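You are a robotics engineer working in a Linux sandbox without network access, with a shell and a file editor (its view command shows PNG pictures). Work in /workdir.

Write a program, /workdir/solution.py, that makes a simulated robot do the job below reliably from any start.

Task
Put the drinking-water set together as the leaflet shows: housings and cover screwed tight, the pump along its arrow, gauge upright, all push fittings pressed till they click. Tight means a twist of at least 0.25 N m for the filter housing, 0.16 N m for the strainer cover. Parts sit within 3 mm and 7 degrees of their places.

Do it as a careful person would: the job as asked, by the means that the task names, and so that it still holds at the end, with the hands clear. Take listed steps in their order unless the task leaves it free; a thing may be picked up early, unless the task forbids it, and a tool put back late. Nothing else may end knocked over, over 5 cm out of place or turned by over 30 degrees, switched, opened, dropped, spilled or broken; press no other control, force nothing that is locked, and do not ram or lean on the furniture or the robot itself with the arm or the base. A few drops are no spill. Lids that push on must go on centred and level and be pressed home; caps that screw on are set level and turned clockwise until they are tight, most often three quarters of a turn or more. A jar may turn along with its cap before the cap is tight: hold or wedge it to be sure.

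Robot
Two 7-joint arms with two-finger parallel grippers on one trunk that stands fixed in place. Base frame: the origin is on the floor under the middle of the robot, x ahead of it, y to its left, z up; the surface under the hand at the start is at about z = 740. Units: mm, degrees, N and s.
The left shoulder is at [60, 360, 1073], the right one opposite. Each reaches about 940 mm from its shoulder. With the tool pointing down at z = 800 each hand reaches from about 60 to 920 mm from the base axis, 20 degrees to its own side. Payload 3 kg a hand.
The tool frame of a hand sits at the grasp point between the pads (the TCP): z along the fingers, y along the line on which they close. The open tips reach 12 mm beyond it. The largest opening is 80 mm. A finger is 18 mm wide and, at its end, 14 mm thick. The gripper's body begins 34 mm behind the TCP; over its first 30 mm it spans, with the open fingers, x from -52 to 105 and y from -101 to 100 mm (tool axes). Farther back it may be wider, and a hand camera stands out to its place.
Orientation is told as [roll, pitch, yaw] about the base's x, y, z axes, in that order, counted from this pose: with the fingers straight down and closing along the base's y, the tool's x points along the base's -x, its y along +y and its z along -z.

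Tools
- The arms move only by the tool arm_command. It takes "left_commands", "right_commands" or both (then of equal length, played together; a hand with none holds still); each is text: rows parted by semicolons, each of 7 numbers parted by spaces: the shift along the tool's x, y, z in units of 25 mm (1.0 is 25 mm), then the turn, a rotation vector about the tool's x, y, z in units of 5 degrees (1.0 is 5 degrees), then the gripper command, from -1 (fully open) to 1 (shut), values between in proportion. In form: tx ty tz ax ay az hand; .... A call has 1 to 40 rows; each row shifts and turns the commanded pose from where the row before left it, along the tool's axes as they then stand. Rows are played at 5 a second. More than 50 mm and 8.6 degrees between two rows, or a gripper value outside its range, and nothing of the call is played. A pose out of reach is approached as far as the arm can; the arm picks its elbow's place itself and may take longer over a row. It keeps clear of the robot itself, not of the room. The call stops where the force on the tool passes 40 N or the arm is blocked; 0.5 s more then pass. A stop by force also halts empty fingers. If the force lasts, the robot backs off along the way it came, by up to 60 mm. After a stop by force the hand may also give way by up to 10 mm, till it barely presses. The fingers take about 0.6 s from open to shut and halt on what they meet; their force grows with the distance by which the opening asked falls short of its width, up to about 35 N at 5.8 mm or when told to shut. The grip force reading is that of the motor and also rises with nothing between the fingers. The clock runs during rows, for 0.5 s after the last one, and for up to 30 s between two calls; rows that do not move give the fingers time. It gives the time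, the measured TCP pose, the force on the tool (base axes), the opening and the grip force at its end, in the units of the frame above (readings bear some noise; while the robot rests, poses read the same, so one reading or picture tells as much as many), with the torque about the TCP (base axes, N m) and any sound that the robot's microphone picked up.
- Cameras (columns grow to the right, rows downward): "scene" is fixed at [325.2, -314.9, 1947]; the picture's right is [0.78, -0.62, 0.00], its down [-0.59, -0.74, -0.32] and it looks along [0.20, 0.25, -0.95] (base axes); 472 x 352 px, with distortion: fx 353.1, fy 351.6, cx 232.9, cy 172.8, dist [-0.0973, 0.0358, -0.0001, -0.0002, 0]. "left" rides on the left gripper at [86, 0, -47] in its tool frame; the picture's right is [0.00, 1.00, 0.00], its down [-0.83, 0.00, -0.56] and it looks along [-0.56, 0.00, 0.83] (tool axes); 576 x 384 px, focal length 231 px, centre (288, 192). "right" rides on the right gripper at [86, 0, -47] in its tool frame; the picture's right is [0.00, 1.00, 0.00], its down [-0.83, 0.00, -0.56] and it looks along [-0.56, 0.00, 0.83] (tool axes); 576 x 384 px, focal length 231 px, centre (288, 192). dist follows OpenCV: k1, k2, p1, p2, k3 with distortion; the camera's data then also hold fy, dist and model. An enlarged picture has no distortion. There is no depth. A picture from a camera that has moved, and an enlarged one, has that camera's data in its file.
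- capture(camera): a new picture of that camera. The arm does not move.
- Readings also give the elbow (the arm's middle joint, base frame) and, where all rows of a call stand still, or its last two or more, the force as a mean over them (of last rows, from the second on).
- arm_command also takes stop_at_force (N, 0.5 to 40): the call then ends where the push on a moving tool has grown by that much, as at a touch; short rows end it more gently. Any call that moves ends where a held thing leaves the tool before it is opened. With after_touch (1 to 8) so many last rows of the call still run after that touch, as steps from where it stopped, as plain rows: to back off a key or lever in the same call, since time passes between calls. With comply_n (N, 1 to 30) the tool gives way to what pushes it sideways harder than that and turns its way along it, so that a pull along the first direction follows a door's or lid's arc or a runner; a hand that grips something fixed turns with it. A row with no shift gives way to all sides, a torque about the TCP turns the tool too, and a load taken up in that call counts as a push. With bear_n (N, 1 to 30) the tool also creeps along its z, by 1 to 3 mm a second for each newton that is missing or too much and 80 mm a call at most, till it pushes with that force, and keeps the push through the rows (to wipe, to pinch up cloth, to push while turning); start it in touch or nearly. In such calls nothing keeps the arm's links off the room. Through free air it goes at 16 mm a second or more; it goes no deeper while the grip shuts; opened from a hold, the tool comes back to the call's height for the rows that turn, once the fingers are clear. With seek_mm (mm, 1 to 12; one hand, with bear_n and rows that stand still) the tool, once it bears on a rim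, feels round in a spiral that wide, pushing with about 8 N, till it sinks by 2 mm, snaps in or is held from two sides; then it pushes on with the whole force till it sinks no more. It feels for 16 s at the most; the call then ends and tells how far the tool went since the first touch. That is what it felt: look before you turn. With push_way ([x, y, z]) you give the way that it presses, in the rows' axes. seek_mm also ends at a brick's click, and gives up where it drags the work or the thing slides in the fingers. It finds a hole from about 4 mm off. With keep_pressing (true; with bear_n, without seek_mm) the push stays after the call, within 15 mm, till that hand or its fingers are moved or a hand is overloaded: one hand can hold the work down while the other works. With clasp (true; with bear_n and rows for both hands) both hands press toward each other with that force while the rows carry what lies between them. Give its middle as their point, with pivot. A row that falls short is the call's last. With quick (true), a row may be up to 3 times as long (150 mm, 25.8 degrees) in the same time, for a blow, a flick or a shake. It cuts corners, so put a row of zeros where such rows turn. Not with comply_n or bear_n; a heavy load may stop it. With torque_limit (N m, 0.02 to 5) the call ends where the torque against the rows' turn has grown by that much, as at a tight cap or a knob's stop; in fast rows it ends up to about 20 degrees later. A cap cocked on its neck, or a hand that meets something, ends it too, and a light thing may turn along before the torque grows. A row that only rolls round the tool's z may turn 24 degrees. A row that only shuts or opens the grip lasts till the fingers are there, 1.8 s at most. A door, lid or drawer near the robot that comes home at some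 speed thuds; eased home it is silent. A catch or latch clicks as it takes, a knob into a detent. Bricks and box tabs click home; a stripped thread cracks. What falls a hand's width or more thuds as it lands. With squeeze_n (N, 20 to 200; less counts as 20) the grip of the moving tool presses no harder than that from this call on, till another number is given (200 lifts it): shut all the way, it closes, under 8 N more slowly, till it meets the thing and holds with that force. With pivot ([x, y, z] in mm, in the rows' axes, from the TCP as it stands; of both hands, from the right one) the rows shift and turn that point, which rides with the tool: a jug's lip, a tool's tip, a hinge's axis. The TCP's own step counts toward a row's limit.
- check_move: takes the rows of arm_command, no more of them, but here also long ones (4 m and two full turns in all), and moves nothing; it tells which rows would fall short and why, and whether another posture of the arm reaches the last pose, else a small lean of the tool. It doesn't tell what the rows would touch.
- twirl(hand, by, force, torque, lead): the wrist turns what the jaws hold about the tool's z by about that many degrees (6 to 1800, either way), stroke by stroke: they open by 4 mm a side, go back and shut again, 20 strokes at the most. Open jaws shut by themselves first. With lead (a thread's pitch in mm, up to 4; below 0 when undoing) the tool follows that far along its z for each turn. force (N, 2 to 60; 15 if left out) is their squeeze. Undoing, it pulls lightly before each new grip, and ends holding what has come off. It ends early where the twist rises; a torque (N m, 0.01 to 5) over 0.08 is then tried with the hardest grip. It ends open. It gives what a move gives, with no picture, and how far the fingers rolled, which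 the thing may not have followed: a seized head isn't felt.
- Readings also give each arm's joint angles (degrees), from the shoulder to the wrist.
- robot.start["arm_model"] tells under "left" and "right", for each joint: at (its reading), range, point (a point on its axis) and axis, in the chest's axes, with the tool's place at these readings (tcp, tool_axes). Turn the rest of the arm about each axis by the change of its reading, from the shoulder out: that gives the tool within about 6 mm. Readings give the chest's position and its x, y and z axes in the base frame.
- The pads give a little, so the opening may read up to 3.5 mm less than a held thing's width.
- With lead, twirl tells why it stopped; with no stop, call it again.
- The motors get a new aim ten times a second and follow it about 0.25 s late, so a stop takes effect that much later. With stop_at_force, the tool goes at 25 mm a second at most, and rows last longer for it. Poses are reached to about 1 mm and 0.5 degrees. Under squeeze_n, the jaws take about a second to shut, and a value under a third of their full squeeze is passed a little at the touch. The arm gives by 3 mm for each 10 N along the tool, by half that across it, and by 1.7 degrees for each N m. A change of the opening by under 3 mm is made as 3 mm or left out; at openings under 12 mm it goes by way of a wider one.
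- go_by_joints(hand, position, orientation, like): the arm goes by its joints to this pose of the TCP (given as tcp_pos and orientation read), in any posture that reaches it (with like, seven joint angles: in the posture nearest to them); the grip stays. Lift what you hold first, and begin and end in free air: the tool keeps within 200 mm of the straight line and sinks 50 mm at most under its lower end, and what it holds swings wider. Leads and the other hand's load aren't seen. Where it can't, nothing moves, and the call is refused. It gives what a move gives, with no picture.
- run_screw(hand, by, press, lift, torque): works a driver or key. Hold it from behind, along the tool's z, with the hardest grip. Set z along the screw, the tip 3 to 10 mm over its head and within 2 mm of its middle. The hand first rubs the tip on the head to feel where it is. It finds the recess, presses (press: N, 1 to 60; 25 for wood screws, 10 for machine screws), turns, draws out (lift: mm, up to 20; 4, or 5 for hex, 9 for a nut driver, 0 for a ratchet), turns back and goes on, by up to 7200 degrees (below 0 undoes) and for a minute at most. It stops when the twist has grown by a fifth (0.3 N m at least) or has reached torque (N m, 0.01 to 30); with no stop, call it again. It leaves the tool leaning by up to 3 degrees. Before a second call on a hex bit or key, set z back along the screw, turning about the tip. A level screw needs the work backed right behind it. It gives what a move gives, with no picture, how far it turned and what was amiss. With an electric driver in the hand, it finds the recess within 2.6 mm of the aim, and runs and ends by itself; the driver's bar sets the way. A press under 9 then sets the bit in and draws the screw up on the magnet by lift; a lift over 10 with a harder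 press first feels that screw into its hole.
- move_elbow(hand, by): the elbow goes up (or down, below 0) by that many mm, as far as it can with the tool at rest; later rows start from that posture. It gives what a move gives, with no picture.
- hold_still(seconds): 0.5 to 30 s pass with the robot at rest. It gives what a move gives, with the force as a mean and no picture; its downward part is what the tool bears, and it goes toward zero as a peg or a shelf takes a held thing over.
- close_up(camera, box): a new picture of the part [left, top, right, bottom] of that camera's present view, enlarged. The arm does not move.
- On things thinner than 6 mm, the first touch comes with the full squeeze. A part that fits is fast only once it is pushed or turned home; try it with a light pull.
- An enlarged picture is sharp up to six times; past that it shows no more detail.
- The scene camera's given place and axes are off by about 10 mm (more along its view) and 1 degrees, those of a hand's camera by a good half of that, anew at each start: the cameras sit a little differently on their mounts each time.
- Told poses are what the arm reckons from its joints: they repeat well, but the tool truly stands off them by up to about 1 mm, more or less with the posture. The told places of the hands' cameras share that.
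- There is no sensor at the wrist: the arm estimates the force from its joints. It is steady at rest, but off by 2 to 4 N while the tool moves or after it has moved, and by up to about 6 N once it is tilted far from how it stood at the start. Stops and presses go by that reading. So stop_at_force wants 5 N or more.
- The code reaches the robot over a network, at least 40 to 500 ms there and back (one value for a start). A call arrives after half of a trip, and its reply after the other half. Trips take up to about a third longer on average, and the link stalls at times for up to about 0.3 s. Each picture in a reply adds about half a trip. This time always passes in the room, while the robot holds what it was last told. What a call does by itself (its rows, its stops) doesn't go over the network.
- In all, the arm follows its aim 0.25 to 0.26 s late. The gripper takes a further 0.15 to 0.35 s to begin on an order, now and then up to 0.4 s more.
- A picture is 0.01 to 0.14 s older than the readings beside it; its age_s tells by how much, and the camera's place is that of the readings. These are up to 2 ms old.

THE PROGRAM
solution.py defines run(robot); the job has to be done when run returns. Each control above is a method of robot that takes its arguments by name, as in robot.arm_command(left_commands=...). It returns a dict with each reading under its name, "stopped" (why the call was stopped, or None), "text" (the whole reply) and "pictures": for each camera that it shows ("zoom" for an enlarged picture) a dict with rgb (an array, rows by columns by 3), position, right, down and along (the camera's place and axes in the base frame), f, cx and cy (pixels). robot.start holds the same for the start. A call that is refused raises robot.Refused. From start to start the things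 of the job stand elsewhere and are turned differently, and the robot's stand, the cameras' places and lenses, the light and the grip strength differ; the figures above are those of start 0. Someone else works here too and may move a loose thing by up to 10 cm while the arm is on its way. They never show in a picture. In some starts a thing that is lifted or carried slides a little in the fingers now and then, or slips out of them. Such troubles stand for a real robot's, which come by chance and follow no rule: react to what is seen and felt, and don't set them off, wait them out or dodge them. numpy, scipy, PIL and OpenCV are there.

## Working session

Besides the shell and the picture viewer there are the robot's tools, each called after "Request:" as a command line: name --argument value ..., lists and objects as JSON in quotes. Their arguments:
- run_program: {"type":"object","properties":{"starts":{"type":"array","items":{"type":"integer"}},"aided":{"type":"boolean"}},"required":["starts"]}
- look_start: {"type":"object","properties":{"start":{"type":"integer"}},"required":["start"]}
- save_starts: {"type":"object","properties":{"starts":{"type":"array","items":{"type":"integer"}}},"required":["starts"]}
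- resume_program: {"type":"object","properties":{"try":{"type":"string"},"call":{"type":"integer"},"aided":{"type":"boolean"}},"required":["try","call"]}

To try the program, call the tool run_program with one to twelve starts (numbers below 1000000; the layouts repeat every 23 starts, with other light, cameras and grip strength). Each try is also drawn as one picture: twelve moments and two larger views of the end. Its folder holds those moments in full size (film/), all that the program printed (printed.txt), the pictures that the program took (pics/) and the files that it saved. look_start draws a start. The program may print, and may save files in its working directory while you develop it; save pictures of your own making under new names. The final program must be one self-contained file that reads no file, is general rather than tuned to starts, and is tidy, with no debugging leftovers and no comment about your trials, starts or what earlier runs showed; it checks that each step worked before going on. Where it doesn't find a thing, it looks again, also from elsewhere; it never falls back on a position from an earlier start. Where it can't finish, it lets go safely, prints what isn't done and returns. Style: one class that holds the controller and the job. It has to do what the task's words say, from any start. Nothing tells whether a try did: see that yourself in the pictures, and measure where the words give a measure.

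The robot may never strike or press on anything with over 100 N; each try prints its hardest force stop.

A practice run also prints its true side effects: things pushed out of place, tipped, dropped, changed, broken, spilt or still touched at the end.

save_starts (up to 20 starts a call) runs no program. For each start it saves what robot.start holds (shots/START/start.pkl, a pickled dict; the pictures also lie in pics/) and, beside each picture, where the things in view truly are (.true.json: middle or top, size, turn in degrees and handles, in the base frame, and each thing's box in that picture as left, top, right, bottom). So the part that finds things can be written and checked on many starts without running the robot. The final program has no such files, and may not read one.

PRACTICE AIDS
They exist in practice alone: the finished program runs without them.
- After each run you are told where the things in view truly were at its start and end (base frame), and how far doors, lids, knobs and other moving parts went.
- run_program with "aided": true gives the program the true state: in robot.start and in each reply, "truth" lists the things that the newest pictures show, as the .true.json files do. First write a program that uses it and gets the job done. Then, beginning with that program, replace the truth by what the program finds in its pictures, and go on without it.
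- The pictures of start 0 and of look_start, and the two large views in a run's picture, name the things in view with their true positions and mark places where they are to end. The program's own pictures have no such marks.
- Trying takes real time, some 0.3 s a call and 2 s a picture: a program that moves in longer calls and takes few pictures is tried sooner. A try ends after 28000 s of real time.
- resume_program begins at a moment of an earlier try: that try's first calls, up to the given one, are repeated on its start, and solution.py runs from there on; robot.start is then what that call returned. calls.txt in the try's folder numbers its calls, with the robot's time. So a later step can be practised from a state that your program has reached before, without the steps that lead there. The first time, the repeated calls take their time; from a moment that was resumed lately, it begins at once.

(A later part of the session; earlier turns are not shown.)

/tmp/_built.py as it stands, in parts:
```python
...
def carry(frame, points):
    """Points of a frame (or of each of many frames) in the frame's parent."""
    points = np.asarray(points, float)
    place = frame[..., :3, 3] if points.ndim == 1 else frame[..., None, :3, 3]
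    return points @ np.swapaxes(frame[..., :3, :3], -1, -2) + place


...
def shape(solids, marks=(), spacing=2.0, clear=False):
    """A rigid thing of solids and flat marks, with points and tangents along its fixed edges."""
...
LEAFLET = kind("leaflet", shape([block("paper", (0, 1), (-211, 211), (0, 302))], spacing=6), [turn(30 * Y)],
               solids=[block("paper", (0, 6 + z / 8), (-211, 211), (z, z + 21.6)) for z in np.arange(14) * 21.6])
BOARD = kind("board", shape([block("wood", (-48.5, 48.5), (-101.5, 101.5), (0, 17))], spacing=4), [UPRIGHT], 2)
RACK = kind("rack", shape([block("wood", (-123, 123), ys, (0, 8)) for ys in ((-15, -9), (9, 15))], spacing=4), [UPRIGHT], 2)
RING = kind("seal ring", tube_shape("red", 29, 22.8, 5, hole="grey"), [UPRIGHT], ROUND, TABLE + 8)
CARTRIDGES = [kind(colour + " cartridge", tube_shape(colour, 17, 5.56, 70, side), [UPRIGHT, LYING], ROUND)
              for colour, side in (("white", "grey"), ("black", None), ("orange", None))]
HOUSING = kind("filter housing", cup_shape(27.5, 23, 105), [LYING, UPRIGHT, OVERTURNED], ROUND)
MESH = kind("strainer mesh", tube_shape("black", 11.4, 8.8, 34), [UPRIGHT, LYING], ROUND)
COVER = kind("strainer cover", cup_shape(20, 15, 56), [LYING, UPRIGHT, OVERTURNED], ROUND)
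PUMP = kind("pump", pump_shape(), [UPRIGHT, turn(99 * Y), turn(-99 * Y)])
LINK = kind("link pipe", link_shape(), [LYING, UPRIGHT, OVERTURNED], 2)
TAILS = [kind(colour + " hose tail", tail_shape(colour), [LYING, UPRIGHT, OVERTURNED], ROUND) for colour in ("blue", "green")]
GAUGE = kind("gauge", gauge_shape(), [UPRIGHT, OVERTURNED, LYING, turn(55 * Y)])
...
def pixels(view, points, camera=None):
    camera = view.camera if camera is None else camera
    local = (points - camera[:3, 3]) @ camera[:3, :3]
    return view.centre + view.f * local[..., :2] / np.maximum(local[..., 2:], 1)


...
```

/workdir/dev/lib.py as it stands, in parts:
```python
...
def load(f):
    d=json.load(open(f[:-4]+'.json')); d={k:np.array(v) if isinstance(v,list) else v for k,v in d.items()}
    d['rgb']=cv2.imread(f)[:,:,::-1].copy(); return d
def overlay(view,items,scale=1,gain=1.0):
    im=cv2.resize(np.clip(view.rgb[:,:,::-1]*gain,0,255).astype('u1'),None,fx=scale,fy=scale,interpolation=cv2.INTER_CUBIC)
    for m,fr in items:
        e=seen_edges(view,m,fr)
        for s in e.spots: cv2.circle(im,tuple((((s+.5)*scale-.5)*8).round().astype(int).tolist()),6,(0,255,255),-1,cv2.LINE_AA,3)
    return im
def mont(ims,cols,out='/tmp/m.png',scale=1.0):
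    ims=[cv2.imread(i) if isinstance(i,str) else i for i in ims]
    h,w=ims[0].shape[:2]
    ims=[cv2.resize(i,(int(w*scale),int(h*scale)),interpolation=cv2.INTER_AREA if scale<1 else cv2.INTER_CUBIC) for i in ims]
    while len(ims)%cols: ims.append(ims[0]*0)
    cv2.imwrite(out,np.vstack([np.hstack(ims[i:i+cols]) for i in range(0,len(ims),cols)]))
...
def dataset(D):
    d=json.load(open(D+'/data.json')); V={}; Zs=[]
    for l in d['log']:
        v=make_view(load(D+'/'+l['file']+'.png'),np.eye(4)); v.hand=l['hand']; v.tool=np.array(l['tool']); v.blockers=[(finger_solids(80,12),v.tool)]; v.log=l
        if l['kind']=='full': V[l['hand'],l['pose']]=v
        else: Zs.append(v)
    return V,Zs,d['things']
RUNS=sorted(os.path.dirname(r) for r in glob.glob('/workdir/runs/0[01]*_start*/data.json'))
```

```bash
cd /workdir && cat src/30_fit.py src/40_find.py src/50_arm.py
```

```text
# ---------------------------------------------------------------- fitting shapes to edges

TONES = np.array([[0.30, 0.59, 0.11], [0.9, -0.75, -0.15], [-0.3, -0.6, 0.9]], np.float32)


def make_view(picture, mount):
    """A picture with its camera's pose, corrected by the mount's error."""
    axes = np.array([picture["right"], picture["down"], picture["along"]]).T
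    told = pose(picture["position"], Rotation.from_matrix(axes).as_matrix())
    rgb = np.asarray(picture["rgb"], np.float32)
    return Record(told=told, camera=told @ mount, f=picture["f"], centre=np.array([picture["cx"], picture["cy"]]) - 0.5,
                  rgb=rgb, tones=cv2.GaussianBlur(rgb @ TONES.T, (0, 0), 0.7), blockers=[])


def pixels(view, points, camera=None):
    camera = view.camera if camera is None else camera
    local = (points - camera[:3, 3]) @ camera[:3, :3]
    return view.centre + view.f * local[..., :2] / np.maximum(local[..., 2:], 1)


def on_level(view, spots, height):
    """Where the rays through pixels meet a level."""
    spots = (np.asarray(spots, float) - view.centre) / view.f
    rays = np.concatenate([spots, np.ones_like(spots[..., :1])], -1) @ view.camera[:3, :3].T
    eye = view.camera[:3, 3]
    return eye + rays * (height - eye[2]) / np.minimum(rays[..., 2:], -1e-3)


def in_picture(view, spots, border=3):
    return np.all((spots > border) & (spots < np.array(view.rgb.shape[1::-1]) - 1 - border), -1)


def blocked(view, points):
    """Which points lie behind one of the view's blockers (solids and their pose)."""
    result = np.zeros(len(points), bool)
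    for solids, frame in view.blockers:
        back = inverse(frame)
        result |= hidden(solids, carry(back, points), carry(back, view.camera[:3, 3]))
    return result


def seen_edges(view, model, frame):
    """The visible edge points of a shape at a pose, with their pixels and normals in the picture."""
    eye = carry(inverse(frame), view.camera[:3, 3])
    points, tangents = outline(model, eye)
    spots = pixels(view, carry(frame, points))
    along = pixels(view, carry(frame, points + 0.1 * tangents)) - spots
    scale = view.f / norm(points - eye)
    keep = in_picture(view, spots) & (norm(along) > 0.03 * scale)
    if not model.clear:
        keep[keep] = ~hidden(model.solids, points[keep], eye)
    keep[keep] = ~blocked(view, carry(frame, points[keep]))
    return Record(points=points[keep], spots=spots[keep], normals=unit(along[keep])[:, ::-1] * (1, -1),
                  scale=view.f / norm(model.middle - eye), keep=keep)


def find_steps(view, edges, span, contrast):
    """For each edge point the offsets (mm) and weights of the clearest colour steps along its normal."""
    stride = max(0.5, span * edges.scale / 40)
    offsets = np.arange(-span * edges.scale - 3 * stride - 2, span * edges.scale + 3 * stride + 2, stride)
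    line = edges.spots[:, None] + offsets[:, None] * edges.normals[:, None]
    profile = 0
    for side in (-2, -1, 0, 1, 2):
        grid = (line + side * max(0.7, stride) * edges.normals[:, None, ::-1] * (1, -1)).astype(np.float32)
        profile = profile + cv2.remap(view.tones, grid, None, cv2.INTER_LINEAR, borderMode=cv2.BORDER_REPLICATE) / 5
    gap = max(1, int(round(1 / stride)))
    slope = norm(profile[:, 2 * gap:] - profile[:, :-2 * gap])
    before, here, after = slope[:, :-2], slope[:, 1:-1], slope[:, 2:]
    peaks = np.where((here > before) & (here >= after), here, 0)
    fine = 0.5 * (before - after) / np.minimum(before - 2 * here + after, -1e-6)
    places = (offsets[gap + 1:-gap - 1] + stride * np.clip(fine, -1, 1)) / edges.scale
    best = np.argsort(-peaks, 1)[:, :5]
    strength = np.take_along_axis(peaks, best, 1)
    return np.take_along_axis(places, best, 1), strength ** 2 / (strength ** 2 + contrast ** 2)


def agreement(places, weights, offsets, width):
    return weights * np.exp(-0.5 * ((places - offsets[..., None]) / width) ** 2)


def fit_edges(views, model, arrange, spread, spans=(6, 3, 1.5), contrast=12.0, guesses=300, start=None):
    """Finds the parameters at which a shape's edges lie on colour steps in all views.

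    arrange(parameters, view) gives the shape's pose and the camera's; the parameters are expected
    within their spread of zero. Returns them, their uncertainty and the share of edges that agree.
    """
    spread = np.asarray(spread, float)
    values, random = np.zeros(len(spread)) if start is None else start, np.random.default_rng(0)
    result = Record(values=values, doubt=np.diag(spread ** 2), score=0.0, count=0)
    for stage, span in enumerate(spans):
        rates, places, weights, floor = [], [], [], []
        for view in views:
            frame, camera = arrange(values, view)
            edges = seen_edges(Record(**{**vars(view), "camera": camera}), model, frame)
            if len(edges.points) < 4:
                continue
            columns = []
            for step in np.diag(spread):
                frame, camera = arrange(values + 1e-3 * step, view)
                moved = pixels(view, carry(frame, edges.points), camera) - edges.spots
                columns.append((moved * edges.normals).sum(1) / edges.scale * 1e3)
            found = find_steps(view, edges, span, contrast)
            rates.append(np.array(columns).T)
            places.append(found[0])
            weights.append(found[1])
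            floor.append(np.full(len(edges.points), 0.5 / edges.scale))
        if not rates:
            return result
        rates, places, weights, floor = (np.concatenate(x) for x in (rates, places, weights, floor))
        so_far, change = values / spread, np.zeros(len(spread))
        if stage == 0 and guesses:
            trials = random.normal(size=(guesses, len(spread))) * random.uniform(0, 1.3, (guesses, 1))
            some = slice(None, None, max(1, len(rates) // 400))
            marks = agreement(places[some], weights[some], trials @ rates[some].T, span / 5).max(2).mean(1)
            change = trials[np.argmax(marks - 0.004 * (trials ** 2).sum(1))]
        for width in np.geomspace(span / 4, span / 8, 8):
            width = np.hypot(width, floor)
            likely = agreement(places, weights, rates @ change, width[:, None])
            share = likely / (likely.sum(1, keepdims=True) + 0.25)
            trust = 0.15 / width ** 2
            matrix = rates.T @ (rates * (trust * share.sum(1))[:, None]) + np.eye(len(spread))
            change = np.linalg.solve(matrix, rates.T @ (trust * (share * places).sum(1)) - so_far)
        values = values + change * spread
        score = agreement(places, weights, rates @ change, np.hypot(0.3, floor)[:, None]).max(1).mean()
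        result = Record(values=values, doubt=np.linalg.inv(matrix) * np.outer(spread, spread), score=score, count=len(rates))
    return result


def fit_pose(views, model, frame, spread, axes=None, pivot=None, **options):
    """Fits a shape's pose near a guess; spread is for shifts and turns along the axes, about the pivot."""
    spread = np.maximum(np.asarray(spread, float), 1e-3)
    about = pose(carry(frame, model.middle) if pivot is None else pivot, np.eye(3) if axes is None else axes)
    local = inverse(about) @ frame
    result = fit_edges(views, model, lambda values, view: (about @ nudge(values) @ local, view.camera), spread, **options)
    result.frame = about @ nudge(result.values) @ local
    return result


# ---------------------------------------------------------------- finding things

def plan_view(view, height, low, high, step):
    """The picture as laid on a level, rows along x and columns along y; where it is valid; the points."""
    xs, ys = (np.arange(a, b, step) for a, b in zip(low, high))
    points = np.stack([*np.meshgrid(xs, ys, indexing="ij"), np.full((len(xs), len(ys)), height)], -1)
    spots = pixels(view, points).astype(np.float32)
    valid = in_picture(view, spots) & (cv2.remap(covered(view), spots, None, cv2.INTER_NEAREST) == 0)
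    return cv2.remap(view.rgb, spots, None, cv2.INTER_LINEAR), valid, points


def fill(image, spots, value):
    spots = np.clip(spots, -4000, 4000)
    cv2.fillConvexPoly(image, cv2.convexHull(np.round(spots * 8).astype(np.int32)), value, shift=3)


def covered(view):
    """The pixels that the view's blockers cover."""
    mask = np.zeros(view.rgb.shape[:2], np.uint8)
    for solids, frame in view.blockers:
        for solid in solids:
            fill(mask, pixels(view, carry(frame, solid.corners)), 1)
    return mask


def find_plate(view):
    """A first guess of the plate's pose, from its pale outline and the dark frame of its tray."""
    step = 3.0
    plan, valid, points = plan_view(view, PLATE_TOP, (380, -480), (960, 420), step)
    pale = np.where(valid, np.log(plan.min(2) + 20), np.nan)
    grid = np.stack([*np.meshgrid(*[np.arange(-75, 76) * step] * 2, indexing="ij"), np.zeros((151, 151))], -1)
    rises = {(axis, sign): cv2.dilate(np.clip(np.nan_to_num(np.roll(pale, sign, axis) - np.roll(pale, -sign, axis)), 0, 0.15), np.ones((4, 4)))
             for axis in (0, 1) for sign in (-1, 1)}
    best, frame = 0.0, None
    for yaw in range(-16, 17, 2):
        score = 0
        for centre, half in (((0, 0), PLATE.solids[0].half[:2]), ((FRONT, 0), (23, 44))):
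            local = (grid @ turn(yaw * Z))[..., :2] - centre
            for (axis, sign), rise in rises.items():
                line = (np.abs(sign * local[..., axis] - half[axis]) < step / 2) & (np.abs(local[..., 1 - axis]) < half[1 - axis])
                score = score + cv2.filter2D(rise, -1, np.float32(line) / line.sum(), borderType=cv2.BORDER_CONSTANT)
        if score.max() > best:
            best, frame = score.max(), pose(points.reshape(-1, 3)[score.argmax()], turn(yaw * Z))
    return frame


MOUNT_SPREAD = np.array([7, 7, 7, 0.6, 0.6, 0.6])


def calibrate(views, plate):
    """The plate's pose and the error of a camera's mount, from views of the plate from several sides."""
    fits = [fit_pose([view], PLATE, plate, (10, 10, 6, 0.7, 0.7, 1.2), spans=(20, 10, 5, 3), guesses=1500) for view in views]
    good = [(view, fit) for view, fit in zip(views, fits) if fit.score > 0.42]
    if len(good) < 3:
        return None

    def arrange(values, view):
        return plate @ nudge(values[:6]), view.told @ nudge(values[6:])

    def misses(values):
        gaps = [carry(inverse(arrange(values, view)[1]) @ arrange(values, view)[0], PLATE.hull[:8])
                - carry(inverse(view.camera) @ fit.frame, PLATE.hull[:8]) for view, fit in good]
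        return np.r_[np.ravel(gaps) / 2, values / spread]

    spread = np.r_[20, 20, 0.5, 0.1, 0.1, 3, MOUNT_SPREAD]
    rough = least_squares(misses, np.zeros(12)).x
    fit = fit_edges([view for view, _ in good], PLATE, arrange, spread, spans=(4, 3, 2), start=rough, guesses=0)
    return Record(plate=plate @ nudge(fit.values[:6]), mount=nudge(fit.values[6:]), score=fit.score, values=fit.values, doubt=fit.doubt)


def resting(model, axes, middle, level):
    """The pose of a shape with these axes that rests on a level, its middle over a point."""
    place = np.append(middle[:2] - (axes @ model.middle)[:2], level - (model.hull @ axes[2]).min())
    return pose(place, axes)


def ramp(values, low, high):
    return np.clip((values - low) / (high - low), 0, 1)


COLOURS = ["grey", "red", "orange", "wood", "blue", "green", "white", "black", "clear", "paper"]


def paint(view, bench):
    """Gives a view, for each pixel, how much it is of each colour (-1 to 1), judged against the bare table."""
    logs = np.log(cv2.GaussianBlur(view.rgb, (0, 0), 0.8) + 8)
    tones = np.stack([logs.mean(2), logs[..., 0] - logs[..., 1], logs[..., 2] - logs[..., 1]], -1)
    small = cv2.resize(tones, None, fx=0.125, fy=0.125, interpolation=cv2.INTER_NEAREST)
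    grid = np.stack(np.meshgrid(*(np.arange(n) * 8 for n in small.shape[1::-1])), -1)
    ground = on_level(view, grid, TABLE)[..., :2]
    over = np.all((ground > bench[0]) & (ground < bench[1]), -1)
    view.free = (cv2.resize(np.uint8(over), tones.shape[1::-1], interpolation=cv2.INTER_NEAREST) > 0) & (covered(view) == 0)
    bare = view.free[::8, ::8]
    usual = np.median(small[bare] if bare.sum() > 20 else small.reshape(-1, 3), 0)
    table = usual
    for reach in (12, 8, 6):
        weight = np.float32(bare * np.exp(-(((small - table) / (0.2, 0.03, 0.04)) ** 2).sum(-1)))[..., None]
        table = (cv2.GaussianBlur(small * weight, (0, 0), reach) + 0.003 * usual) / (cv2.GaussianBlur(weight, (0, 0), reach)[..., None] + 0.003)
    light, a, b = np.moveaxis(tones - cv2.resize(table, tones.shape[1::-1]), -1, 0)
    vivid = np.hypot(a, b)
    red = ramp(a + 1.5 * b, 0.15, 0.4) * ramp(a, 0.3, 0.55)
    teal = cv2.GaussianBlur(np.clip(-a - 0.3 * np.maximum(b, 0), -0.02, 0.08), (0, 0), 1.5)
    shares = [0.5 + 0 * a, red, ramp(a, 0.2, 0.42) * ramp(-b, 0.15, 0.35) * (1 - red), ramp(a, 0.09, 0.17) * ramp(-b, 0.15, 0.25) * (1 - red),
              ramp(b - a, 0.3, 0.55) * ramp(-a, 0.05, 0.2) * ramp(b, 0.1, 0.25), ramp(-a, 0.12, 0.25) * ramp(-b, 0.12, 0.25),
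              ramp(light, 0.05, 0.28) * ramp(vivid, 0.2, 0.12), ramp(-light, 0.25, 0.5) * ramp(vivid, 0.55, 0.35),
              ramp(teal, 0.008, 0.032) * ramp(np.abs(light), 0.6, 0.4) * ramp(vivid, 0.35, 0.25),
              ramp(a - b, 0.04, 0.1) * ramp(vivid, 0.35, 0.25)]
    view.colours = np.float32(np.stack(shares) * 2 - 1)


def render(view, model, frame, size, corner=(0, 0), scale=1.0):
    """The number of the colour that a shape shows in each pixel of a part of the picture; 255 beside it."""
    image = np.full(size[::-1], 255, np.uint8)
    eye = carry(inverse(frame), view.camera[:3, 3])
    for i in np.argsort([-norm(solid.centre - eye) for solid in model.solids]):
        marks = [mark for mark in model.marks if mark.bearer == i and (eye[2] - mark.corners[0, 2]) * mark.facing > 0]
        for face in [model.solids[i]] + marks:
            fill(image, (pixels(view, carry(frame, face.corners)) - corner) * scale, COLOURS.index(face.colour))
    return image


def evidence(views, model, frame):
    """How far the colours speak for a shape at a pose: in mm2 of its seen area, and as a share of that area."""
    gains, areas, sights = 0.0, 0.0, 0.0
    for view in views:
        spots = pixels(view, carry(frame, model.hull))
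        scale = view.f / max((carry(frame, model.middle) - view.camera[:3, 3]) @ view.camera[:3, 2], 30)
        border = int(min(2 + 4 * scale, 25))
        low = np.maximum(spots.min(0).astype(int) - border, 0)
        high = np.minimum(spots.max(0).astype(int) + border + 1, view.rgb.shape[1::-1])
        if np.any(high - low < 4):
            continue
        window = slice(low[1], high[1]), slice(low[0], high[0])
        labels, free = render(view, model, frame, high - low, low), view.free[window]
        inside = labels < 255
        colours = view.colours[(slice(None), *window)]
        own = [i for i in np.unique(labels[inside]) if i]
        if not own:
            continue
        around = (cv2.dilate(np.uint8(inside), np.ones((2 * border - 1,) * 2)) > cv2.dilate(np.uint8(inside), np.ones((3, 3)))) & free
        gain = np.take_along_axis(colours, (labels * inside)[None], 0)[0][inside & free].sum() - 0.5 * np.maximum(colours[own].max(0)[around], 0).sum()
        weight = min(scale, 1.0) ** 2
        gains += weight * gain / scale ** 2
        areas += weight * (inside & free & (labels > 0)).sum() / scale ** 2
        sights += weight * min((inside & free).sum() / max(cv2.contourArea(cv2.convexHull(np.float32(spots))) * 0.6, 1), 1)
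    return Record(gain=gains / max(sights, 0.3), share=gains / max(areas, 30), sights=sights)


def core_points(model, axes):
    """Points inside a resting shape, counted from its middle's foot, with the colours that they show from above."""
    frame = resting(model, axes, np.zeros(2), 0)
    random = np.random.default_rng(0)
    sizes = np.array([solid.half.prod() ** 0.67 for solid in model.solids])
    chosen = [model.solids[i] for i in random.choice(len(sizes), 150, p=sizes / sizes.sum())]
    points = np.array([solid.centre + np.maximum(solid.half - 1.5, 0) * random.uniform(-1, 1, 3) for solid in chosen])
    points = carry(frame, points[distance_to(model.solids, points) < -0.4])
    above = Record(camera=pose(1e4 * Z, DOWN), f=1e4, centre=np.array([300.0, 300.0]))
    spots = np.round(pixels(above, points)).astype(int)
    labels = render(above, model, frame, (600, 600))[spots[:, 1], spots[:, 0]]
    keep = np.flatnonzero((labels > 0) & (labels < 255))[:40]
    return points[keep], labels[keep]


def search(views, sort, rests, level, area, count=5):
    """Poses at which the views' colours speak for a thing of that sort, the likeliest first."""
    step, model = 3.0, sort.shape
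    grid = np.stack(np.meshgrid(*(np.arange(a, b, step) for a, b in zip(*area)), indexing="ij"), -1)
    rim_width = int(model.reach / step) + 2
    layers = {}

    def layer(colour, height):
        if (colour, height) not in layers:
            total, seen = 0, 0
            for view in views:
                spots = np.float32(pixels(view, np.dstack([grid, np.full(grid.shape[:2], level + height)])))
                free = cv2.remap(np.float32(view.free), spots, None, cv2.INTER_NEAREST)
                total, seen = total + free * cv2.remap(view.colours[colour], spots, None, cv2.INTER_LINEAR), seen + free
            layers[colour, height] = np.pad(total / np.maximum(seen, 1), rim_width)
        return layers[colour, height]

    guesses = []
    for rest in rests:
        points, labels = core_points(model, rest)
        heights = np.round(points[:, 2] / (model.reach / 6)) * (model.reach / 6)
        repeats = sort.spins if abs(rest[2, 2]) > 0.99 else 1
        yaws = np.arange(0, 360 / repeats, np.clip(500 / model.reach, 3, 15))
        scores = []
        for yaw in yaws:
            shifts = np.round(points @ turn(-yaw * Z) / step).astype(int) + rim_width
            scores.append(sum(layer(label, height)[i:i + grid.shape[0], j:j + grid.shape[1]]
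                              for (i, j, _), label, height in zip(shifts, labels, heights)) / len(points))
        best, which = np.max(scores, 0), np.argmax(scores, 0)
        for _ in range(2 * count):
            cell = np.unravel_index(best.argmax(), best.shape)
            if best[cell] < 0.05:
                break
            for back in (0, 180)[:1 + (repeats == 1)]:
                guesses.append(resting(model, turn((yaws[which[cell]] + back) * Z) @ rest, grid[cell], level))
            best[norm(grid - grid[cell]) < 0.6 * model.reach] = -1
    marks = np.array([evidence(views, model, frame).gain for frame in guesses])
    found = [climb(views, model, guesses[i]) for i in np.argsort(-marks)[:count + 1]]
    return sorted((hit for hit in found if hit.share > 0.1), key=lambda hit: -hit.gain)


def climb(views, model, frame):
    """Shifts and turns a resting pose for as long as its colours fit better."""
    best = evidence(views, model, frame)
    for size in (5.0, 2.0):
        for step in np.diag([size, size, 0, 0, 0, 60 * size / model.reach])[[0, 1, 5, 0, 1, 5]]:
            for way in (step, -step):
                for _ in range(8):
                    about = pose(carry(frame, model.middle))
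                    moved = about @ nudge(way) @ inverse(about) @ frame
                    mark = evidence(views, model, moved)
                    if mark.gain <= best.gain + 1:
                        break
                    frame, best = moved, mark
    return Record(frame=frame, **vars(best))


def set_aside(views, solids, frame):
    """Keeps the pixels of a known thing out of later searches."""
    for view in views:
        mask = np.zeros(view.free.shape, np.uint8)
        for solid in solids:
            fill(mask, pixels(view, carry(frame, solid.corners)), 1)
        view.free &= cv2.dilate(mask, np.ones((3, 3))) == 0


# ---------------------------------------------------------------- the arms

SIDES = {"left": -1, "right": 1}
SHOULDERS = {"left": np.array([60.0, 360.0, 1073.0]), "right": np.array([60.0, -360.0, 1073.0])}
UPPER_ARM, FOREARM = np.array([82.5, 0, 316]), np.array([-82.5, 0, 384])
WRIST_OFFSET, HAND_LENGTH = 88.0, 207.0
LIMITS = np.array([[-164, -99, -164, 40, -164, -33, -209], [164, 99, 164, 174, 164, 179, 119]], float)
EASY_JOINTS, EASY_RANGE = np.array([0, 15, 0, 105, 0, 65, -45]), np.array([110, 90, 60, 100, 100, 90, 190])


def about(axis, angles):
    """Rotation matrices about y (axis 1) or z (axis 2)."""
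    radians = np.radians(angles)
    result = np.zeros(np.shape(angles) + (3, 3))
    a, b = (axis + 1) % 3, (axis + 2) % 3
    result[..., axis, axis] = 1
    result[..., a, a] = result[..., b, b] = np.cos(radians)
    result[..., b, a], result[..., a, b] = np.sin(radians), -np.sin(radians)
    return result


def arm_at(hand, joints):
    """The elbow, the wrist and the tool's pose at given joint readings."""
    q = np.moveaxis(joints * np.where(np.arange(7) % 2, 1, SIDES[hand]), -1, 0)
    upper = about(2, q[0]) @ about(1, q[1]) @ about(2, q[2])
    lower = upper @ about(1, q[3])
    last = lower @ about(2, q[4]) @ about(1, q[5])
    elbow = SHOULDERS[hand] + upper @ UPPER_ARM
    wrist = elbow + lower @ FOREARM
    return Record(elbow=elbow, wrist=wrist, tool=pose(wrist + last @ (-WRIST_OFFSET, 0, HAND_LENGTH), last @ about(2, q[6])))


def posture(hand, tools, like=None):
    """For each tool pose the easiest joint readings, or those nearest to others, and their strain (inf: out of reach)."""
    tools = np.reshape(tools, (-1, 1, 4, 4))
    seventh = np.arange(LIMITS[0, 6] + 8, LIMITS[1, 6] - 5, 5.0)
    last = tools[..., :3, :3] @ about(2, -SIDES[hand] * seventh)
    back = SHOULDERS[hand] - tools[..., :3, 3] + last @ (-WRIST_OFFSET, 0, HAND_LENGTH)
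    x, y, z = np.moveaxis((back[..., None] * last).sum(-2), -1, 0)
    cosine = (norm(back) ** 2 - norm(UPPER_ARM) ** 2 - norm(FOREARM) ** 2) / (2 * norm(UPPER_ARM) * norm(FOREARM))
    fourth = np.degrees(np.arccos(np.clip(cosine, -1, 1))) + angle_between(UPPER_ARM, FOREARM)
    u, _, w = np.moveaxis(-FOREARM - about(1, -fourth) @ UPPER_ARM, -1, 0)
    swing = np.degrees(np.arcsin(np.clip(-y / u, -1, 1)))
    options = []
    for fifth in (swing, wrap(180 - swing)):
        sixth = wrap(np.degrees(np.arctan2(u * np.cos(np.radians(fifth)), w) - np.arctan2(x, z)) - 70) + 70
        upper = last @ about(1, -sixth) @ about(2, -fifth) @ about(1, -fourth)
        first, third = heading(upper[..., 2]), heading(upper[..., 2, :] * (-1, 1, 1))
        flip = np.abs(first) + np.abs(third) > 180
        second = np.degrees(np.arccos(np.clip(upper[..., 2, 2], -1, 1))) * (1 - 2 * flip)
        joints = np.stack([SIDES[hand] * wrap(first + 180 * flip), second, SIDES[hand] * wrap(third + 180 * flip), fourth,
                           SIDES[hand] * fifth, sixth, seventh + 0 * x], -1)
        room = np.minimum(joints - LIMITS[0], LIMITS[1] - joints)
        elbow_height = upper[..., 2, :] @ UPPER_ARM
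        strain = (((joints - EASY_JOINTS) / EASY_RANGE) ** 2 + 3 * ramp(room, 25, 0) ** 2).sum(-1) + 3 * ramp(elbow_height, 150, 0) ** 2
        possible = (np.abs(y) < np.abs(u)) & (room.min(-1) > 2) & (elbow_height > 0)
        options.append((joints, np.where(possible, strain, np.inf)))
    joints, strain = (np.concatenate(part, 1) for part in zip(*options))
    choice = strain if like is None else 0.2 * strain + (((joints - np.reshape(like, (-1, 1, 7))) / 40) ** 2).sum(-1)
    best = np.arange(len(tools)), choice.argmin(1)
    return Record(joints=joints[best], strain=strain[best])


def rows_through(poses, grip, stride=45.0, swing=8.0):
    """Command rows that lead straight from each pose to the next."""
    rows = []
    for start, end in zip(poses, poses[1:]):
        shift, twist = end[:3, 3] - start[:3, 3], turn_of(start[:3, :3].T @ end[:3, :3])
        count = int(max(1, np.ceil(norm(shift) / stride), np.ceil(norm(twist) / swing)))
        for i in range(count):
            axes = start[:3, :3] @ turn(twist * i / count)
            rows.append([*(axes.T @ shift / count / 25), *(twist / count / 5), grip])
    return rows


def rows_text(rows):
    return "; ".join(" ".join(f"{value:.4f}" for value in row) for row in rows)


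CAMERA_AT, CAMERA_TILT = np.array([86.0, 0.0, -47.0]), 34.2


def looking(point, bearing, slant, distance, above=10.0):
    """The tool pose whose camera sees a point from a bearing and a slant, so many degrees above its middle."""
    axes = turn(bearing * Z) @ turn((CAMERA_TILT - above - slant) * Y) @ DOWN
    eye = np.asarray(point, float) + turn(bearing * Z) @ turn(-slant * Y) @ (distance * Z)
    return pose(eye - axes @ CAMERA_AT, axes)
```

```bash
cd /workdir && cat dev/lib.py dev/exp_base.py dev/e2.py dev/mk.sh dev/mont.py; cat /tmp/t9.py; ls /tmp/*.py /tmp/*.pkl | head -80
```

```text
import glob,json,os,sys,time,pickle
_src=''.join(open(f).read() for f in sorted(glob.glob('/workdir/src/*.py')))
open('/tmp/_built.py','w').write(_src)
exec(compile(_src,'/tmp/_built.py','exec'))
np.set_printoptions(precision=2,suppress=True,linewidth=200)
def load(f):
    d=json.load(open(f[:-4]+'.json')); d={k:np.array(v) if isinstance(v,list) else v for k,v in d.items()}
    d['rgb']=cv2.imread(f)[:,:,::-1].copy(); return d
def overlay(view,items,scale=1,gain=1.0):
    im=cv2.resize(np.clip(view.rgb[:,:,::-1]*gain,0,255).astype('u1'),None,fx=scale,fy=scale,interpolation=cv2.INTER_CUBIC)
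    for m,fr in items:
        e=seen_edges(view,m,fr)
        for s in e.spots: cv2.circle(im,tuple((((s+.5)*scale-.5)*8).round().astype(int).tolist()),6,(0,255,255),-1,cv2.LINE_AA,3)
    return im
def mont(ims,cols,out='/tmp/m.png',scale=1.0):
    ims=[cv2.imread(i) if isinstance(i,str) else i for i in ims]
    h,w=ims[0].shape[:2]
    ims=[cv2.resize(i,(int(w*scale),int(h*scale)),interpolation=cv2.INTER_AREA if scale<1 else cv2.INTER_CUBIC) for i in ims]
    while len(ims)%cols: ims.append(ims[0]*0)
    cv2.imwrite(out,np.vstack([np.hstack(ims[i:i+cols]) for i in range(0,len(ims),cols)]))
def fit_dims(views,build,dims,frame,spread,viewspread=(.5,.5,.5,.1,.1,.1),spans=(4,3,2,1.5,1.2,1),sd=1.5,contrast=12,mountspread=None,fixed=()):
    """dev: fit dimensions, pose, per-view errors"""
    names=[k for k in dims if k not in fixed]; dims=dict(dims); d0=dict(dims); n=len(names)
    groups={}
    gi=[groups.setdefault(tuple(v.told[:3,3].round(-1)),len(groups)) for v in views]
    G=len(groups); x=np.zeros(n+12+6*G)
    sp=np.r_[[sd]*n,np.maximum(spread,1e-3),mountspread or [1e-3]*6,list(viewspread)*G]
    base=[v.camera.copy() for v in views]
    def cam(x,i): return base[i]@nudge(x[n+6:n+12])@nudge(x[n+12+6*gi[i]:n+18+6*gi[i]])
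    def fr(x): return shifted(pose(frame[:3,3],turn(x[n+3:n+6])@frame[:3,:3]),x[n:n+3])
    def mk(x): return build(Record(**{**d0,**{k:d0[k]+x[j] for j,k in enumerate(names)}}))
    for span in spans:
        m=mk(x); ms=[]
        for j in range(n):
            y=x.copy(); y[j]+=1e-4; ms.append(mk(y))
        R=[];Pl=[];W=[];F=[]
        for i,v in enumerate(views):
            v.camera=cam(x,i); f=fr(x); e=seen_edges(v,m,f)
            if len(e.points)<4: continue
            J=np.zeros((len(e.points),len(x))); eye=carry(inverse(f),v.camera[:3,3])
            for j in range(n):
                p=outline(ms[j],eye)[0]
                if len(p)==len(e.keep): J[:,j]=((pixels(v,carry(f,p[e.keep]))-e.spots)*e.normals).sum(1)/e.scale*1e4
            for j in list(range(n,n+12))+list(range(n+12+6*gi[i],n+18+6*gi[i])):
                y=x.copy(); y[j]+=1e-4
                J[:,j]=((pixels(v,carry(fr(y),e.points),cam(y,i))-e.spots)*e.normals).sum(1)/e.scale*1e4
            a,b=find_steps(v,e,span,contrast); R.append(J*sp);Pl.append(a);W.append(b);F.append(np.full(len(a),.5/e.scale))
        R,Pl,W,F=(np.concatenate(q) for q in (R,Pl,W,F)); ch=np.zeros(len(x))
        for w in np.geomspace(span/3,span/6,8):
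            w=np.hypot(w,F); l=agreement(Pl,W,R@ch,w[:,None]); s=l/(l.sum(1,keepdims=True)+.25); t=.3/w**2
            M=R.T@(R*(t*s.sum(1))[:,None])+np.eye(len(x)); ch=np.linalg.solve(M,R.T@(t*(s*Pl).sum(1))-x/sp)
        x=x+ch*sp
    for i,v in enumerate(views): v.camera=cam(x,i)
    sdv=np.sqrt(np.diag(np.linalg.inv(M)))*sp
    print(', '.join('%s=%.2f(%.2f)'%(k,d0[k]+x[j],sdv[j]) for j,k in enumerate(names)))
    print('pose',fr(x)[:3,3],turn_of(fr(x)[:3,:3]),'mount',x[n+6:n+12],'view rms',x[n+12:].reshape(-1,6).std(0),'score',l.max(1).mean())
    return mk(x),fr(x)
def dataset(D):
    d=json.load(open(D+'/data.json')); V={}; Zs=[]
    for l in d['log']:
        v=make_view(load(D+'/'+l['file']+'.png'),np.eye(4)); v.hand=l['hand']; v.tool=np.array(l['tool']); v.blockers=[(finger_solids(80,12),v.tool)]; v.log=l
        if l['kind']=='full': V[l['hand'],l['pose']]=v
        else: Zs.append(v)
    return V,Zs,d['things']
RUNS=sorted(os.path.dirname(r) for r in glob.glob('/workdir/runs/0[01]*_start*/data.json'))

import json
np.set_printoptions(precision=2,suppress=True,linewidth=200)
def tilted(bearing,tilt,flip=False):
    """fingers lean to point along bearing; camera low unless flip"""
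    return turn(bearing*Z)@turn(-tilt*Y)@DOWN@turn(180*flip*Z)
class E:
    def __init__(s,robot):
        s.robot=robot; s.now=robot.start; s.open={h:80. for h in SIDES}; s.things={}; s.note(s.now); s.n=0
    def note(s,r):
        t=r.get('truth',[]); t=t.get('things',[]) if isinstance(t,dict) else t
        s.seen=t
    def tool(s,h): return pose(s.now[h+'_tcp_pos'],Rotation.from_euler('xyz',s.now[h+'_orientation'],degrees=True).as_matrix()@DOWN)
    def g(s,h): return 1-s.open[h]/40
    def play(s,h,rows,say=None,**k):
        for i in range(0,len(rows),40):
            s.now=s.robot.arm_command(**{h+'_commands':rows_text(rows[i:i+40])},**k)
            if s.now['stopped']: break
        if say or s.now['stopped']: s.say(h,say or '')
        return s.now['stopped']
    def say(s,h,w):
        n=s.now; extra={k:v for k,v in n.items() if not k.startswith(('left','right','chest','stopped')) and k not in('text','pictures','truth','time','stopped','stops so far')}
        print(w,'t%.0f'%n['time'],n[h+'_tcp_pos'],n[h+'_orientation'],'F',n[h+'_force'],'T',n[h+'_ft_torque'],'w',n[h+'_grip_width'],n[h+'_finger_force'],'j7',n[h+'_joint angles'][6],(n['stopped'] or '')[:130],extra or '')
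    def line(s,h,t,stride=20,say=None,**k): return s.play(h,rows_through([s.tool(h),t],s.g(h),stride),say,**k)
    def up(s,h,dz,stride=20,say=None,**k): return s.line(h,shifted(s.tool(h),dz*Z),stride,say,**k)
    def go(s,h,t,z=900,joints=False):
        a=s.tool(h); a2=a.copy(); a2[2,3]=max(a[2,3],z); b=t.copy(); b[2,3]=max(t[2,3],z)
        p=posture(h,t); q=posture(h,b,p.joints).joints[0]
        if not np.isfinite(p.strain[0]): raise Exception('UNREACHABLE %s'%t[:3,3])
        s.line(h,a2,35); t0=s.now['time']
        if joints:
            s.now=s.robot.go_by_joints(hand=h,position=b[:3,3].tolist(),orientation=Rotation.from_matrix(b[:3,:3]@DOWN).as_euler('xyz',degrees=True).tolist(),like=q.tolist())
        else:
            q0=np.array(s.now[h+'_joint angles']); P=arm_at(h,q0+np.linspace(0,1,9)[1:,None]*(q-q0)).tool; P[:,2,3]=np.linspace(a2[2,3],b[2,3],9)[1:]
            s.play(h,rows_through([s.tool(h),*P],s.g(h),35))
        d=inverse(b)@s.tool(h); print('go','J' if joints else 'R','%.1fs'%(s.now['time']-t0),q.round(),np.round(s.now[h+'_joint angles']),'%.1f %.1f'%(norm(d[:3,3]),norm(turn_of(d[:3,:3]))),s.now['stopped'] or '')
        s.line(h,t,35); s.settle(h,t)
    def settle(s,h,t):
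        for _ in range(3):
            d=inverse(t)@s.tool(h)
            if norm(d[:3,3])<0.5 and norm(turn_of(d[:3,:3]))<0.3: return
            s.line(h,t)
        d=inverse(t)@s.tool(h)
        if norm(d[:3,3])>1.5: print('off',d[:3,3],turn_of(d[:3,:3]),s.now[h+'_joint angles'])
    def grip(s,h,w,say=None,**k):
        s.open[h]=w; s.play(h,[[0]*6+[s.g(h)]]*2,say,**k)
    def still(s,h,n,say=None,**k): return s.play(h,[[0]*6+[s.g(h)]]*n,say,**k)
    def shot(s,h,box=None):
        s.h=h
        r=s.robot.capture(camera=h) if box is None else s.robot.close_up(camera=h,box=box)
        s.note(r); return r['pictures'][h if box is None else 'zoom']
    def tell(s,name):
        for t in s.seen:
            if name in t['name'] and norm(np.array(t['centre'])-s.tool(s.h)[:3,3])<250: print('   ',t['name'],t['centre'],'yaw',t['yaw'],'tilt',t['tilt'],t['size'],t.get('foot_top_z'))
    def park(s,h): s.go(h,pose((380,-520*SIDES[h],1080),DOWN))
MOUNT={'right':nudge(np.array([0.95,7.9,12.2,-.18,.36,.54])),'left':nudge(np.array([3.8,-1,4.7,0,-.63,-.25]))}
PL=pose((670,-50,763))
def at(xy,z): return carry(PL,(*xy,z))
def view(s,h,point=None,reach=None):
    if point is None: p=s.shot(h)
    else:
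        cam=s.tool(h)@pose(CAMERA_AT,np.array([[0,1,0],[-.827,0,-.562],[-.562,0,.827]]).T)
        v0=Record(camera=cam@MOUNT[h],f=231,centre=np.array([287.5,191.5]))
        c=pixels(v0,point); r=min(192,max(32,231*reach/norm(point-cam[:3,3])))
        c=np.clip(c,(1.5*r,r),(576-1.5*r,384-r))
        p=s.shot(h,[int(x) for x in (c[0]-1.5*r,c[1]-r,c[0]+1.5*r,c[1]+r)])
    v=make_view(p,MOUNT[h]); v.blockers=[(finger_solids(s.now[h+'_grip_width'],1),s.tool(h))]
    return v
def locate(s,h,k,near,bearing=0,slant=15,dist=220,rest=0,move=True):
    near=np.array(near,float)
    if move: s.go(h,looking(near,bearing,slant,dist))
    v=view(s,h); paint(v); v.free=covered(v)==0
    hits=search([v],k,[k.rests[rest]],k.level,near=near)
    f=hits[0].frame; c=carry(f,k.shape.middle)
    z=view(s,h,c,k.shape.reach*1.4+10)
    fs=[f]+([pose(c)@pose(axes=turn(180*Z))@pose(-c)@f] if k.shape.clear and rest==0 else [])
    fits=[fit_pose([z],k.shape,g,(4,4,.3,.2,.2,5),spans=(5,2.5,1.5),contrast=5 if k.shape.clear else 12) for g in fs]
    b=max(fits,key=lambda r:r.score)
    print('located',k.name,carry(b.frame,k.shape.middle),'z',b.frame[:3,2],'x',b.frame[:3,0],[round(r.score,2) for r in fits]); s.tell(k.name.split()[-1])
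    return b.frame
def inhand(s,h,k,guess,spread=(3,1,3,1,6,1)):
    c=carry(guess,k.shape.middle); z=view(s,h,c,k.shape.reach*1.4+10); t=s.tool(h)
    r=fit_pose([z],k.shape,guess,spread,axes=t[:3,:3],pivot=t[:3,3],spans=(5,2.5,1.5),contrast=5 if k.shape.clear else 12)
    print('in hand',r.values,np.sqrt(np.diag(r.doubt)),'%.2f'%r.score,carry(r.frame,k.shape.middle)); return r.frame
def refit(s,h,k,f,spread=(4,4,.3,.2,.2,.1)):
    z=view(s,h,carry(f,k.shape.middle),k.shape.reach*1.4+10)
    b=fit_pose([z],k.shape,f,spread,spans=(5,2.5,1.5),contrast=5 if k.shape.clear else 12)
    print('refit',k.name,carry(b.frame,k.shape.middle),'%.2f'%b.score); s.tell(k.name.split()[-1]); return b.frame

def link_grasp(f,z=28,tilt=50):
    d=-f[:3,2]; return pose(carry(f,(0,0,z))*(1,1,0)+757*Z,tilted(heading(d),tilt,True))
def relay(s,h,k,f,z,spot,yaw,height=754):
    d=-f[:3,2]; ts=[pose(carry(f,(0,0,z))*(1,1,0)+height*Z,tilted(heading(d),0,fl)) for fl in (0,1)]
    f2=resting(k.shape,turn(yaw*Z)@LYING,np.array(spot,float),TABLE)
    t=min(ts,key=lambda t:posture(h,t).strain[0]+posture(h,f2@inverse(f)@t).strain[0]); g=inverse(f)@t
    s.go(h,shifted(t,30*Z)); s.line(h,t,6,stop_at_force=10); s.settle(h,t); s.grip(h,0,'gripped')
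    s.go(h,shifted(f2@g,10*Z),850); s.line(h,shifted(f2@g,-1*Z),3,'laid',stop_at_force=6); s.grip(h,80); s.up(h,40); return f2
def press(s,h,t,name):
    s.grip(h,0); s.go(h,shifted(t,8*Z),900,joints=True)
    s.line(h,shifted(t,-5*Z),2,'touch',stop_at_force=5)
    for n in (10,20,30):
        s.still(h,8,'bear %d'%n,bear_n=n,push_way=(s.tool(h)[:3,:3].T@-Z).tolist())
    s.up(h,25); s.shot(h); s.tell(name)
def run(robot):
    s=E(robot); h='right'
    k=TAILS[1]; f=locate(s,h,k,(817,-488,749),slant=35); s.grip(h,40)
    t=link_grasp(f,25,45); s.go(h,shifted(t,40*Z),joints=True); f=refit(s,h,k,f,(3,3,.3,.2,.2,3)); t=link_grasp(f,25,45)
    s.line(h,shifted(t,20*Z)); s.line(h,t,4,stop_at_force=10); s.settle(h,t); s.grip(h,0,'gripped')
    g=inverse(f)@s.tool(h); s.up(h,40,say='lift'); f=inhand(s,h,k,s.tool(h)@inverse(g)); s.tell('green'); g=inverse(f)@s.tool(h)
    goal=pose(at(OUTLET,6)); goal=goal@pose(axes=turn((80-heading(g[:3,2]))*Z))
    s.go(h,shifted(goal@g,22*Z),930,joints=True); f=inhand(s,h,k,s.tool(h)@inverse(g)); s.tell('green'); g=inverse(f)@s.tool(h)
    s.line(h,shifted(goal@g,18*Z)); s.settle(h,shifted(goal@g,18*Z)); s.shot(h); s.tell('green')
    s.line(h,shifted(goal@g,0*Z),1.5,'down',stop_at_force=8); inhand(s,h,k,s.tool(h)@inverse(g)); s.tell('green')
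    s.grip(h,34); s.up(h,50); s.shot(h); s.tell('green')
    press(s,h,pose(at(OUTLET,6+47+12.5),tilted(-90,0)),'green')
    k=GAUGE; f=locate(s,h,k,(516,-239,760)); f=refit(s,h,k,f,(1,1,.3,.5,.5,8)); s.grip(h,60)
    t=pose(carry(f,(0,0,33)),tilted(heading(f[:3,0])-180*(abs(heading(f[:3,0]))>100),0))
    s.go(h,shifted(t,40*Z),joints=True); s.line(h,t,4,stop_at_force=10); s.settle(h,t); s.grip(h,0,'gripped')
    g=inverse(f)@s.tool(h); goal=pose(at(GAUGE_SOCKET,6))
    s.go(h,shifted(goal@g,22*Z),930,joints=True); f=inhand(s,h,k,s.tool(h)@inverse(g),(2,1,2,1,3,3)); s.tell('gauge'); g=inverse(f)@s.tool(h)
    s.line(h,shifted(goal@g,18*Z)); s.settle(h,shifted(goal@g,18*Z)); s.shot(h); s.tell('gauge')
    s.line(h,shifted(goal@g,0*Z),1.5,'down',stop_at_force=8); s.grip(h,54); s.up(h,50); s.shot(h); s.tell('gauge')
    press(s,h,pose(at(GAUGE_SOCKET,6+39+12.5),DOWN),'gauge')
#!/bin/bash
cd /workdir; cat src/[0-5]*.py dev/exp_base.py $1 > solution.py; python3 -m py_compile solution.py
import sys,cv2,numpy as np
def mont(ims,cols,out='/tmp/m.png',scale=1.0):
    ims=[cv2.imread(i) if isinstance(i,str) else i for i in ims]
    h,w=ims[0].shape[:2]
    ims=[cv2.resize(i,(int(w*scale),int(h*scale)),interpolation=cv2.INTER_AREA if scale<1 else cv2.INTER_CUBIC) for i in ims]
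    while len(ims)%cols: ims.append(ims[0]*0)
    cv2.imwrite(out,np.vstack([np.hstack(ims[i:i+cols]) for i in range(0,len(ims),cols)]))
if __name__=='__main__':
    mont(sys.argv[4:],int(sys.argv[2]),sys.argv[1],float(sys.argv[3]))
import sys; sys.path.insert(0,'/workdir/dev')
from lib import *
cal=pickle.load(open('/workdir/dev/cal.pkl','rb')); gt=pickle.load(open('/workdir/dev/gt.pkl','rb'))
ORDER=[LEAFLET,BOARD,RING,RING,RING,RACK,PUMP,CARTRIDGES[1],CARTRIDGES[2],LINK,LINK,*TAILS,GAUGE,CARTRIDGES[0],MESH,HOUSING,HOUSING,HOUSING,COVER]
ims=[]; W={}
for D in [RUNS[int(i)] for i in sys.argv[1:]] or RUNS:
    V,Zs,T=dataset(D); t0=time.time(); P=cal[D,'right'][0]; bench=P[:2,3]+np.array([[-410,-690],[470,690]])
    vs=[v for k,v in V.items() if k[1]<=(3 if k[0]=='right' else 2)]
    for v in vs:
        v.camera=v.told@cal[D,v.hand][1]; v.blockers=[(finger_solids(80,3),v.tool),(PLATE.solids,P)]; paint(v,bench)
    items=[]; line=''; W[D]=[]
    for k in ORDER:
        t=time.time(); hits=search(vs,k,k.rests[:2 if k.shape.clear else 1],k.level,bench)
        if not hits: print(D,k.name,'none'); continue
        h=hits[0]; c=carry(h.frame,k.shape.middle)
        G=[f for n,f,s in gt[D] if k.name.split()[-1] in n and (k.name.split()[0] in n)]
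        e=''
        if G:
            g=min(G,key=lambda f:norm(carry(f,k.shape.middle)-c)); d=norm(carry(g,k.shape.middle)-c); an=max(angle_between(g[:3,2],h.frame[:3,2]),angle_between(g[:3,0],h.frame[:3,0]) if k.spins==1 else 0)
            if k.shape.clear: an=min(an,180-an)
            e='%.0f/%.0f'%(d,an)+('!!!' if d>6 or an>12 else '')
        far=[x for x in hits if norm(carry(x.frame,k.shape.middle)-c)>30]
        line+='%s %s %.2f/%.1f|'%(k.name[:4]+k.name.split()[-1][:2],e if '!' in e else ('' if e else '?'),h.share,far[0].gain/h.gain if far else 0)
        set_aside(vs,k.solids,h.frame); items.append((k.shape,h.frame)); W[D].append((k.name,h.frame))
    print(D[-8:],'%.0fs'%(time.time()-t0),line,flush=True)
    pickle.dump(W[D],open('/tmp/found_%s.pkl'%D.split('_')[-1],'wb'))
    ims+=[overlay(V['right',0],items),overlay(V['right',2],items),overlay(V['left',0],items)]
/tmp/50_old.py
/tmp/_built.py
/tmp/found_start1.pkl
/tmp/found_start12.pkl
/tmp/found_start13.pkl
/tmp/found_start18.pkl
/tmp/found_start2.pkl
/tmp/found_start20.pkl
/tmp/found_start22.pkl
/tmp/found_start3.pkl
/tmp/found_start5.pkl
/tmp/found_start6.pkl
/tmp/found_start7.pkl
/tmp/k.py
/tmp/o.py
/tmp/p.py
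/tmp/p2.py
/tmp/t1.py
/tmp/t10.py
/tmp/t11.py
/tmp/t2.py
/tmp/t3.py
/tmp/t4.py
/tmp/t5.py
/tmp/t6.py
/tmp/t7.py
/tmp/t8.py
/tmp/t9.py
```

View /workdir/start0/pics/000_scene.png

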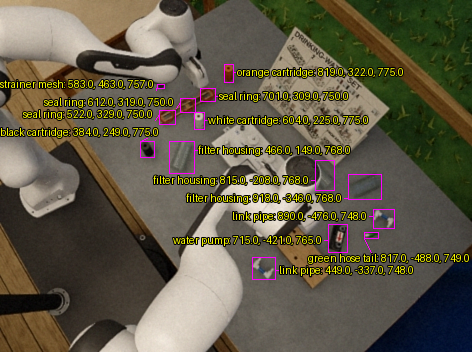

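```bash
cd /workdir && cat > /tmp/t12.py <<'EOF'
import sys; sys.path.insert(0,'/workdir/dev')
from lib import *
cal=pickle.load(open('/workdir/dev/cal.pkl','rb'))
K={k.name:k for k in [LEAFLET,BOARD,RING,RACK,PUMP,*CARTRIDGES,LINK,*TAILS,GAUGE,MESH,HOUSING,COVER]}
D=[r for r in RUNS if r.endswith('start'+sys.argv[1])][0]
V,Zs,T=dataset(D); F=pickle.load(open('/tmp/found_start%s.pkl'%sys.argv[1],'rb'))
ims=[]
for key in [('right',0),('right',1),('right',2),('left',0),('left',1),('left',2)]:
    v=V[key]; v.camera=v.told@cal[D,v.hand][1]
    im=overlay(v,[(K[n].shape,f) for n,f in F],1)
    for n,f in F:
        p=pixels(v,carry(f,K[n].shape.middle)); cv2.putText(im,n[:4]+n.split()[-1][:2],(int(p[0])+8,int(p[1])),0,.4,(255,0,255),1)
    ims.append(im)
mont(ims,3)
EOF
python3 /tmp/t12.py 12
```

```text
(no output)
```

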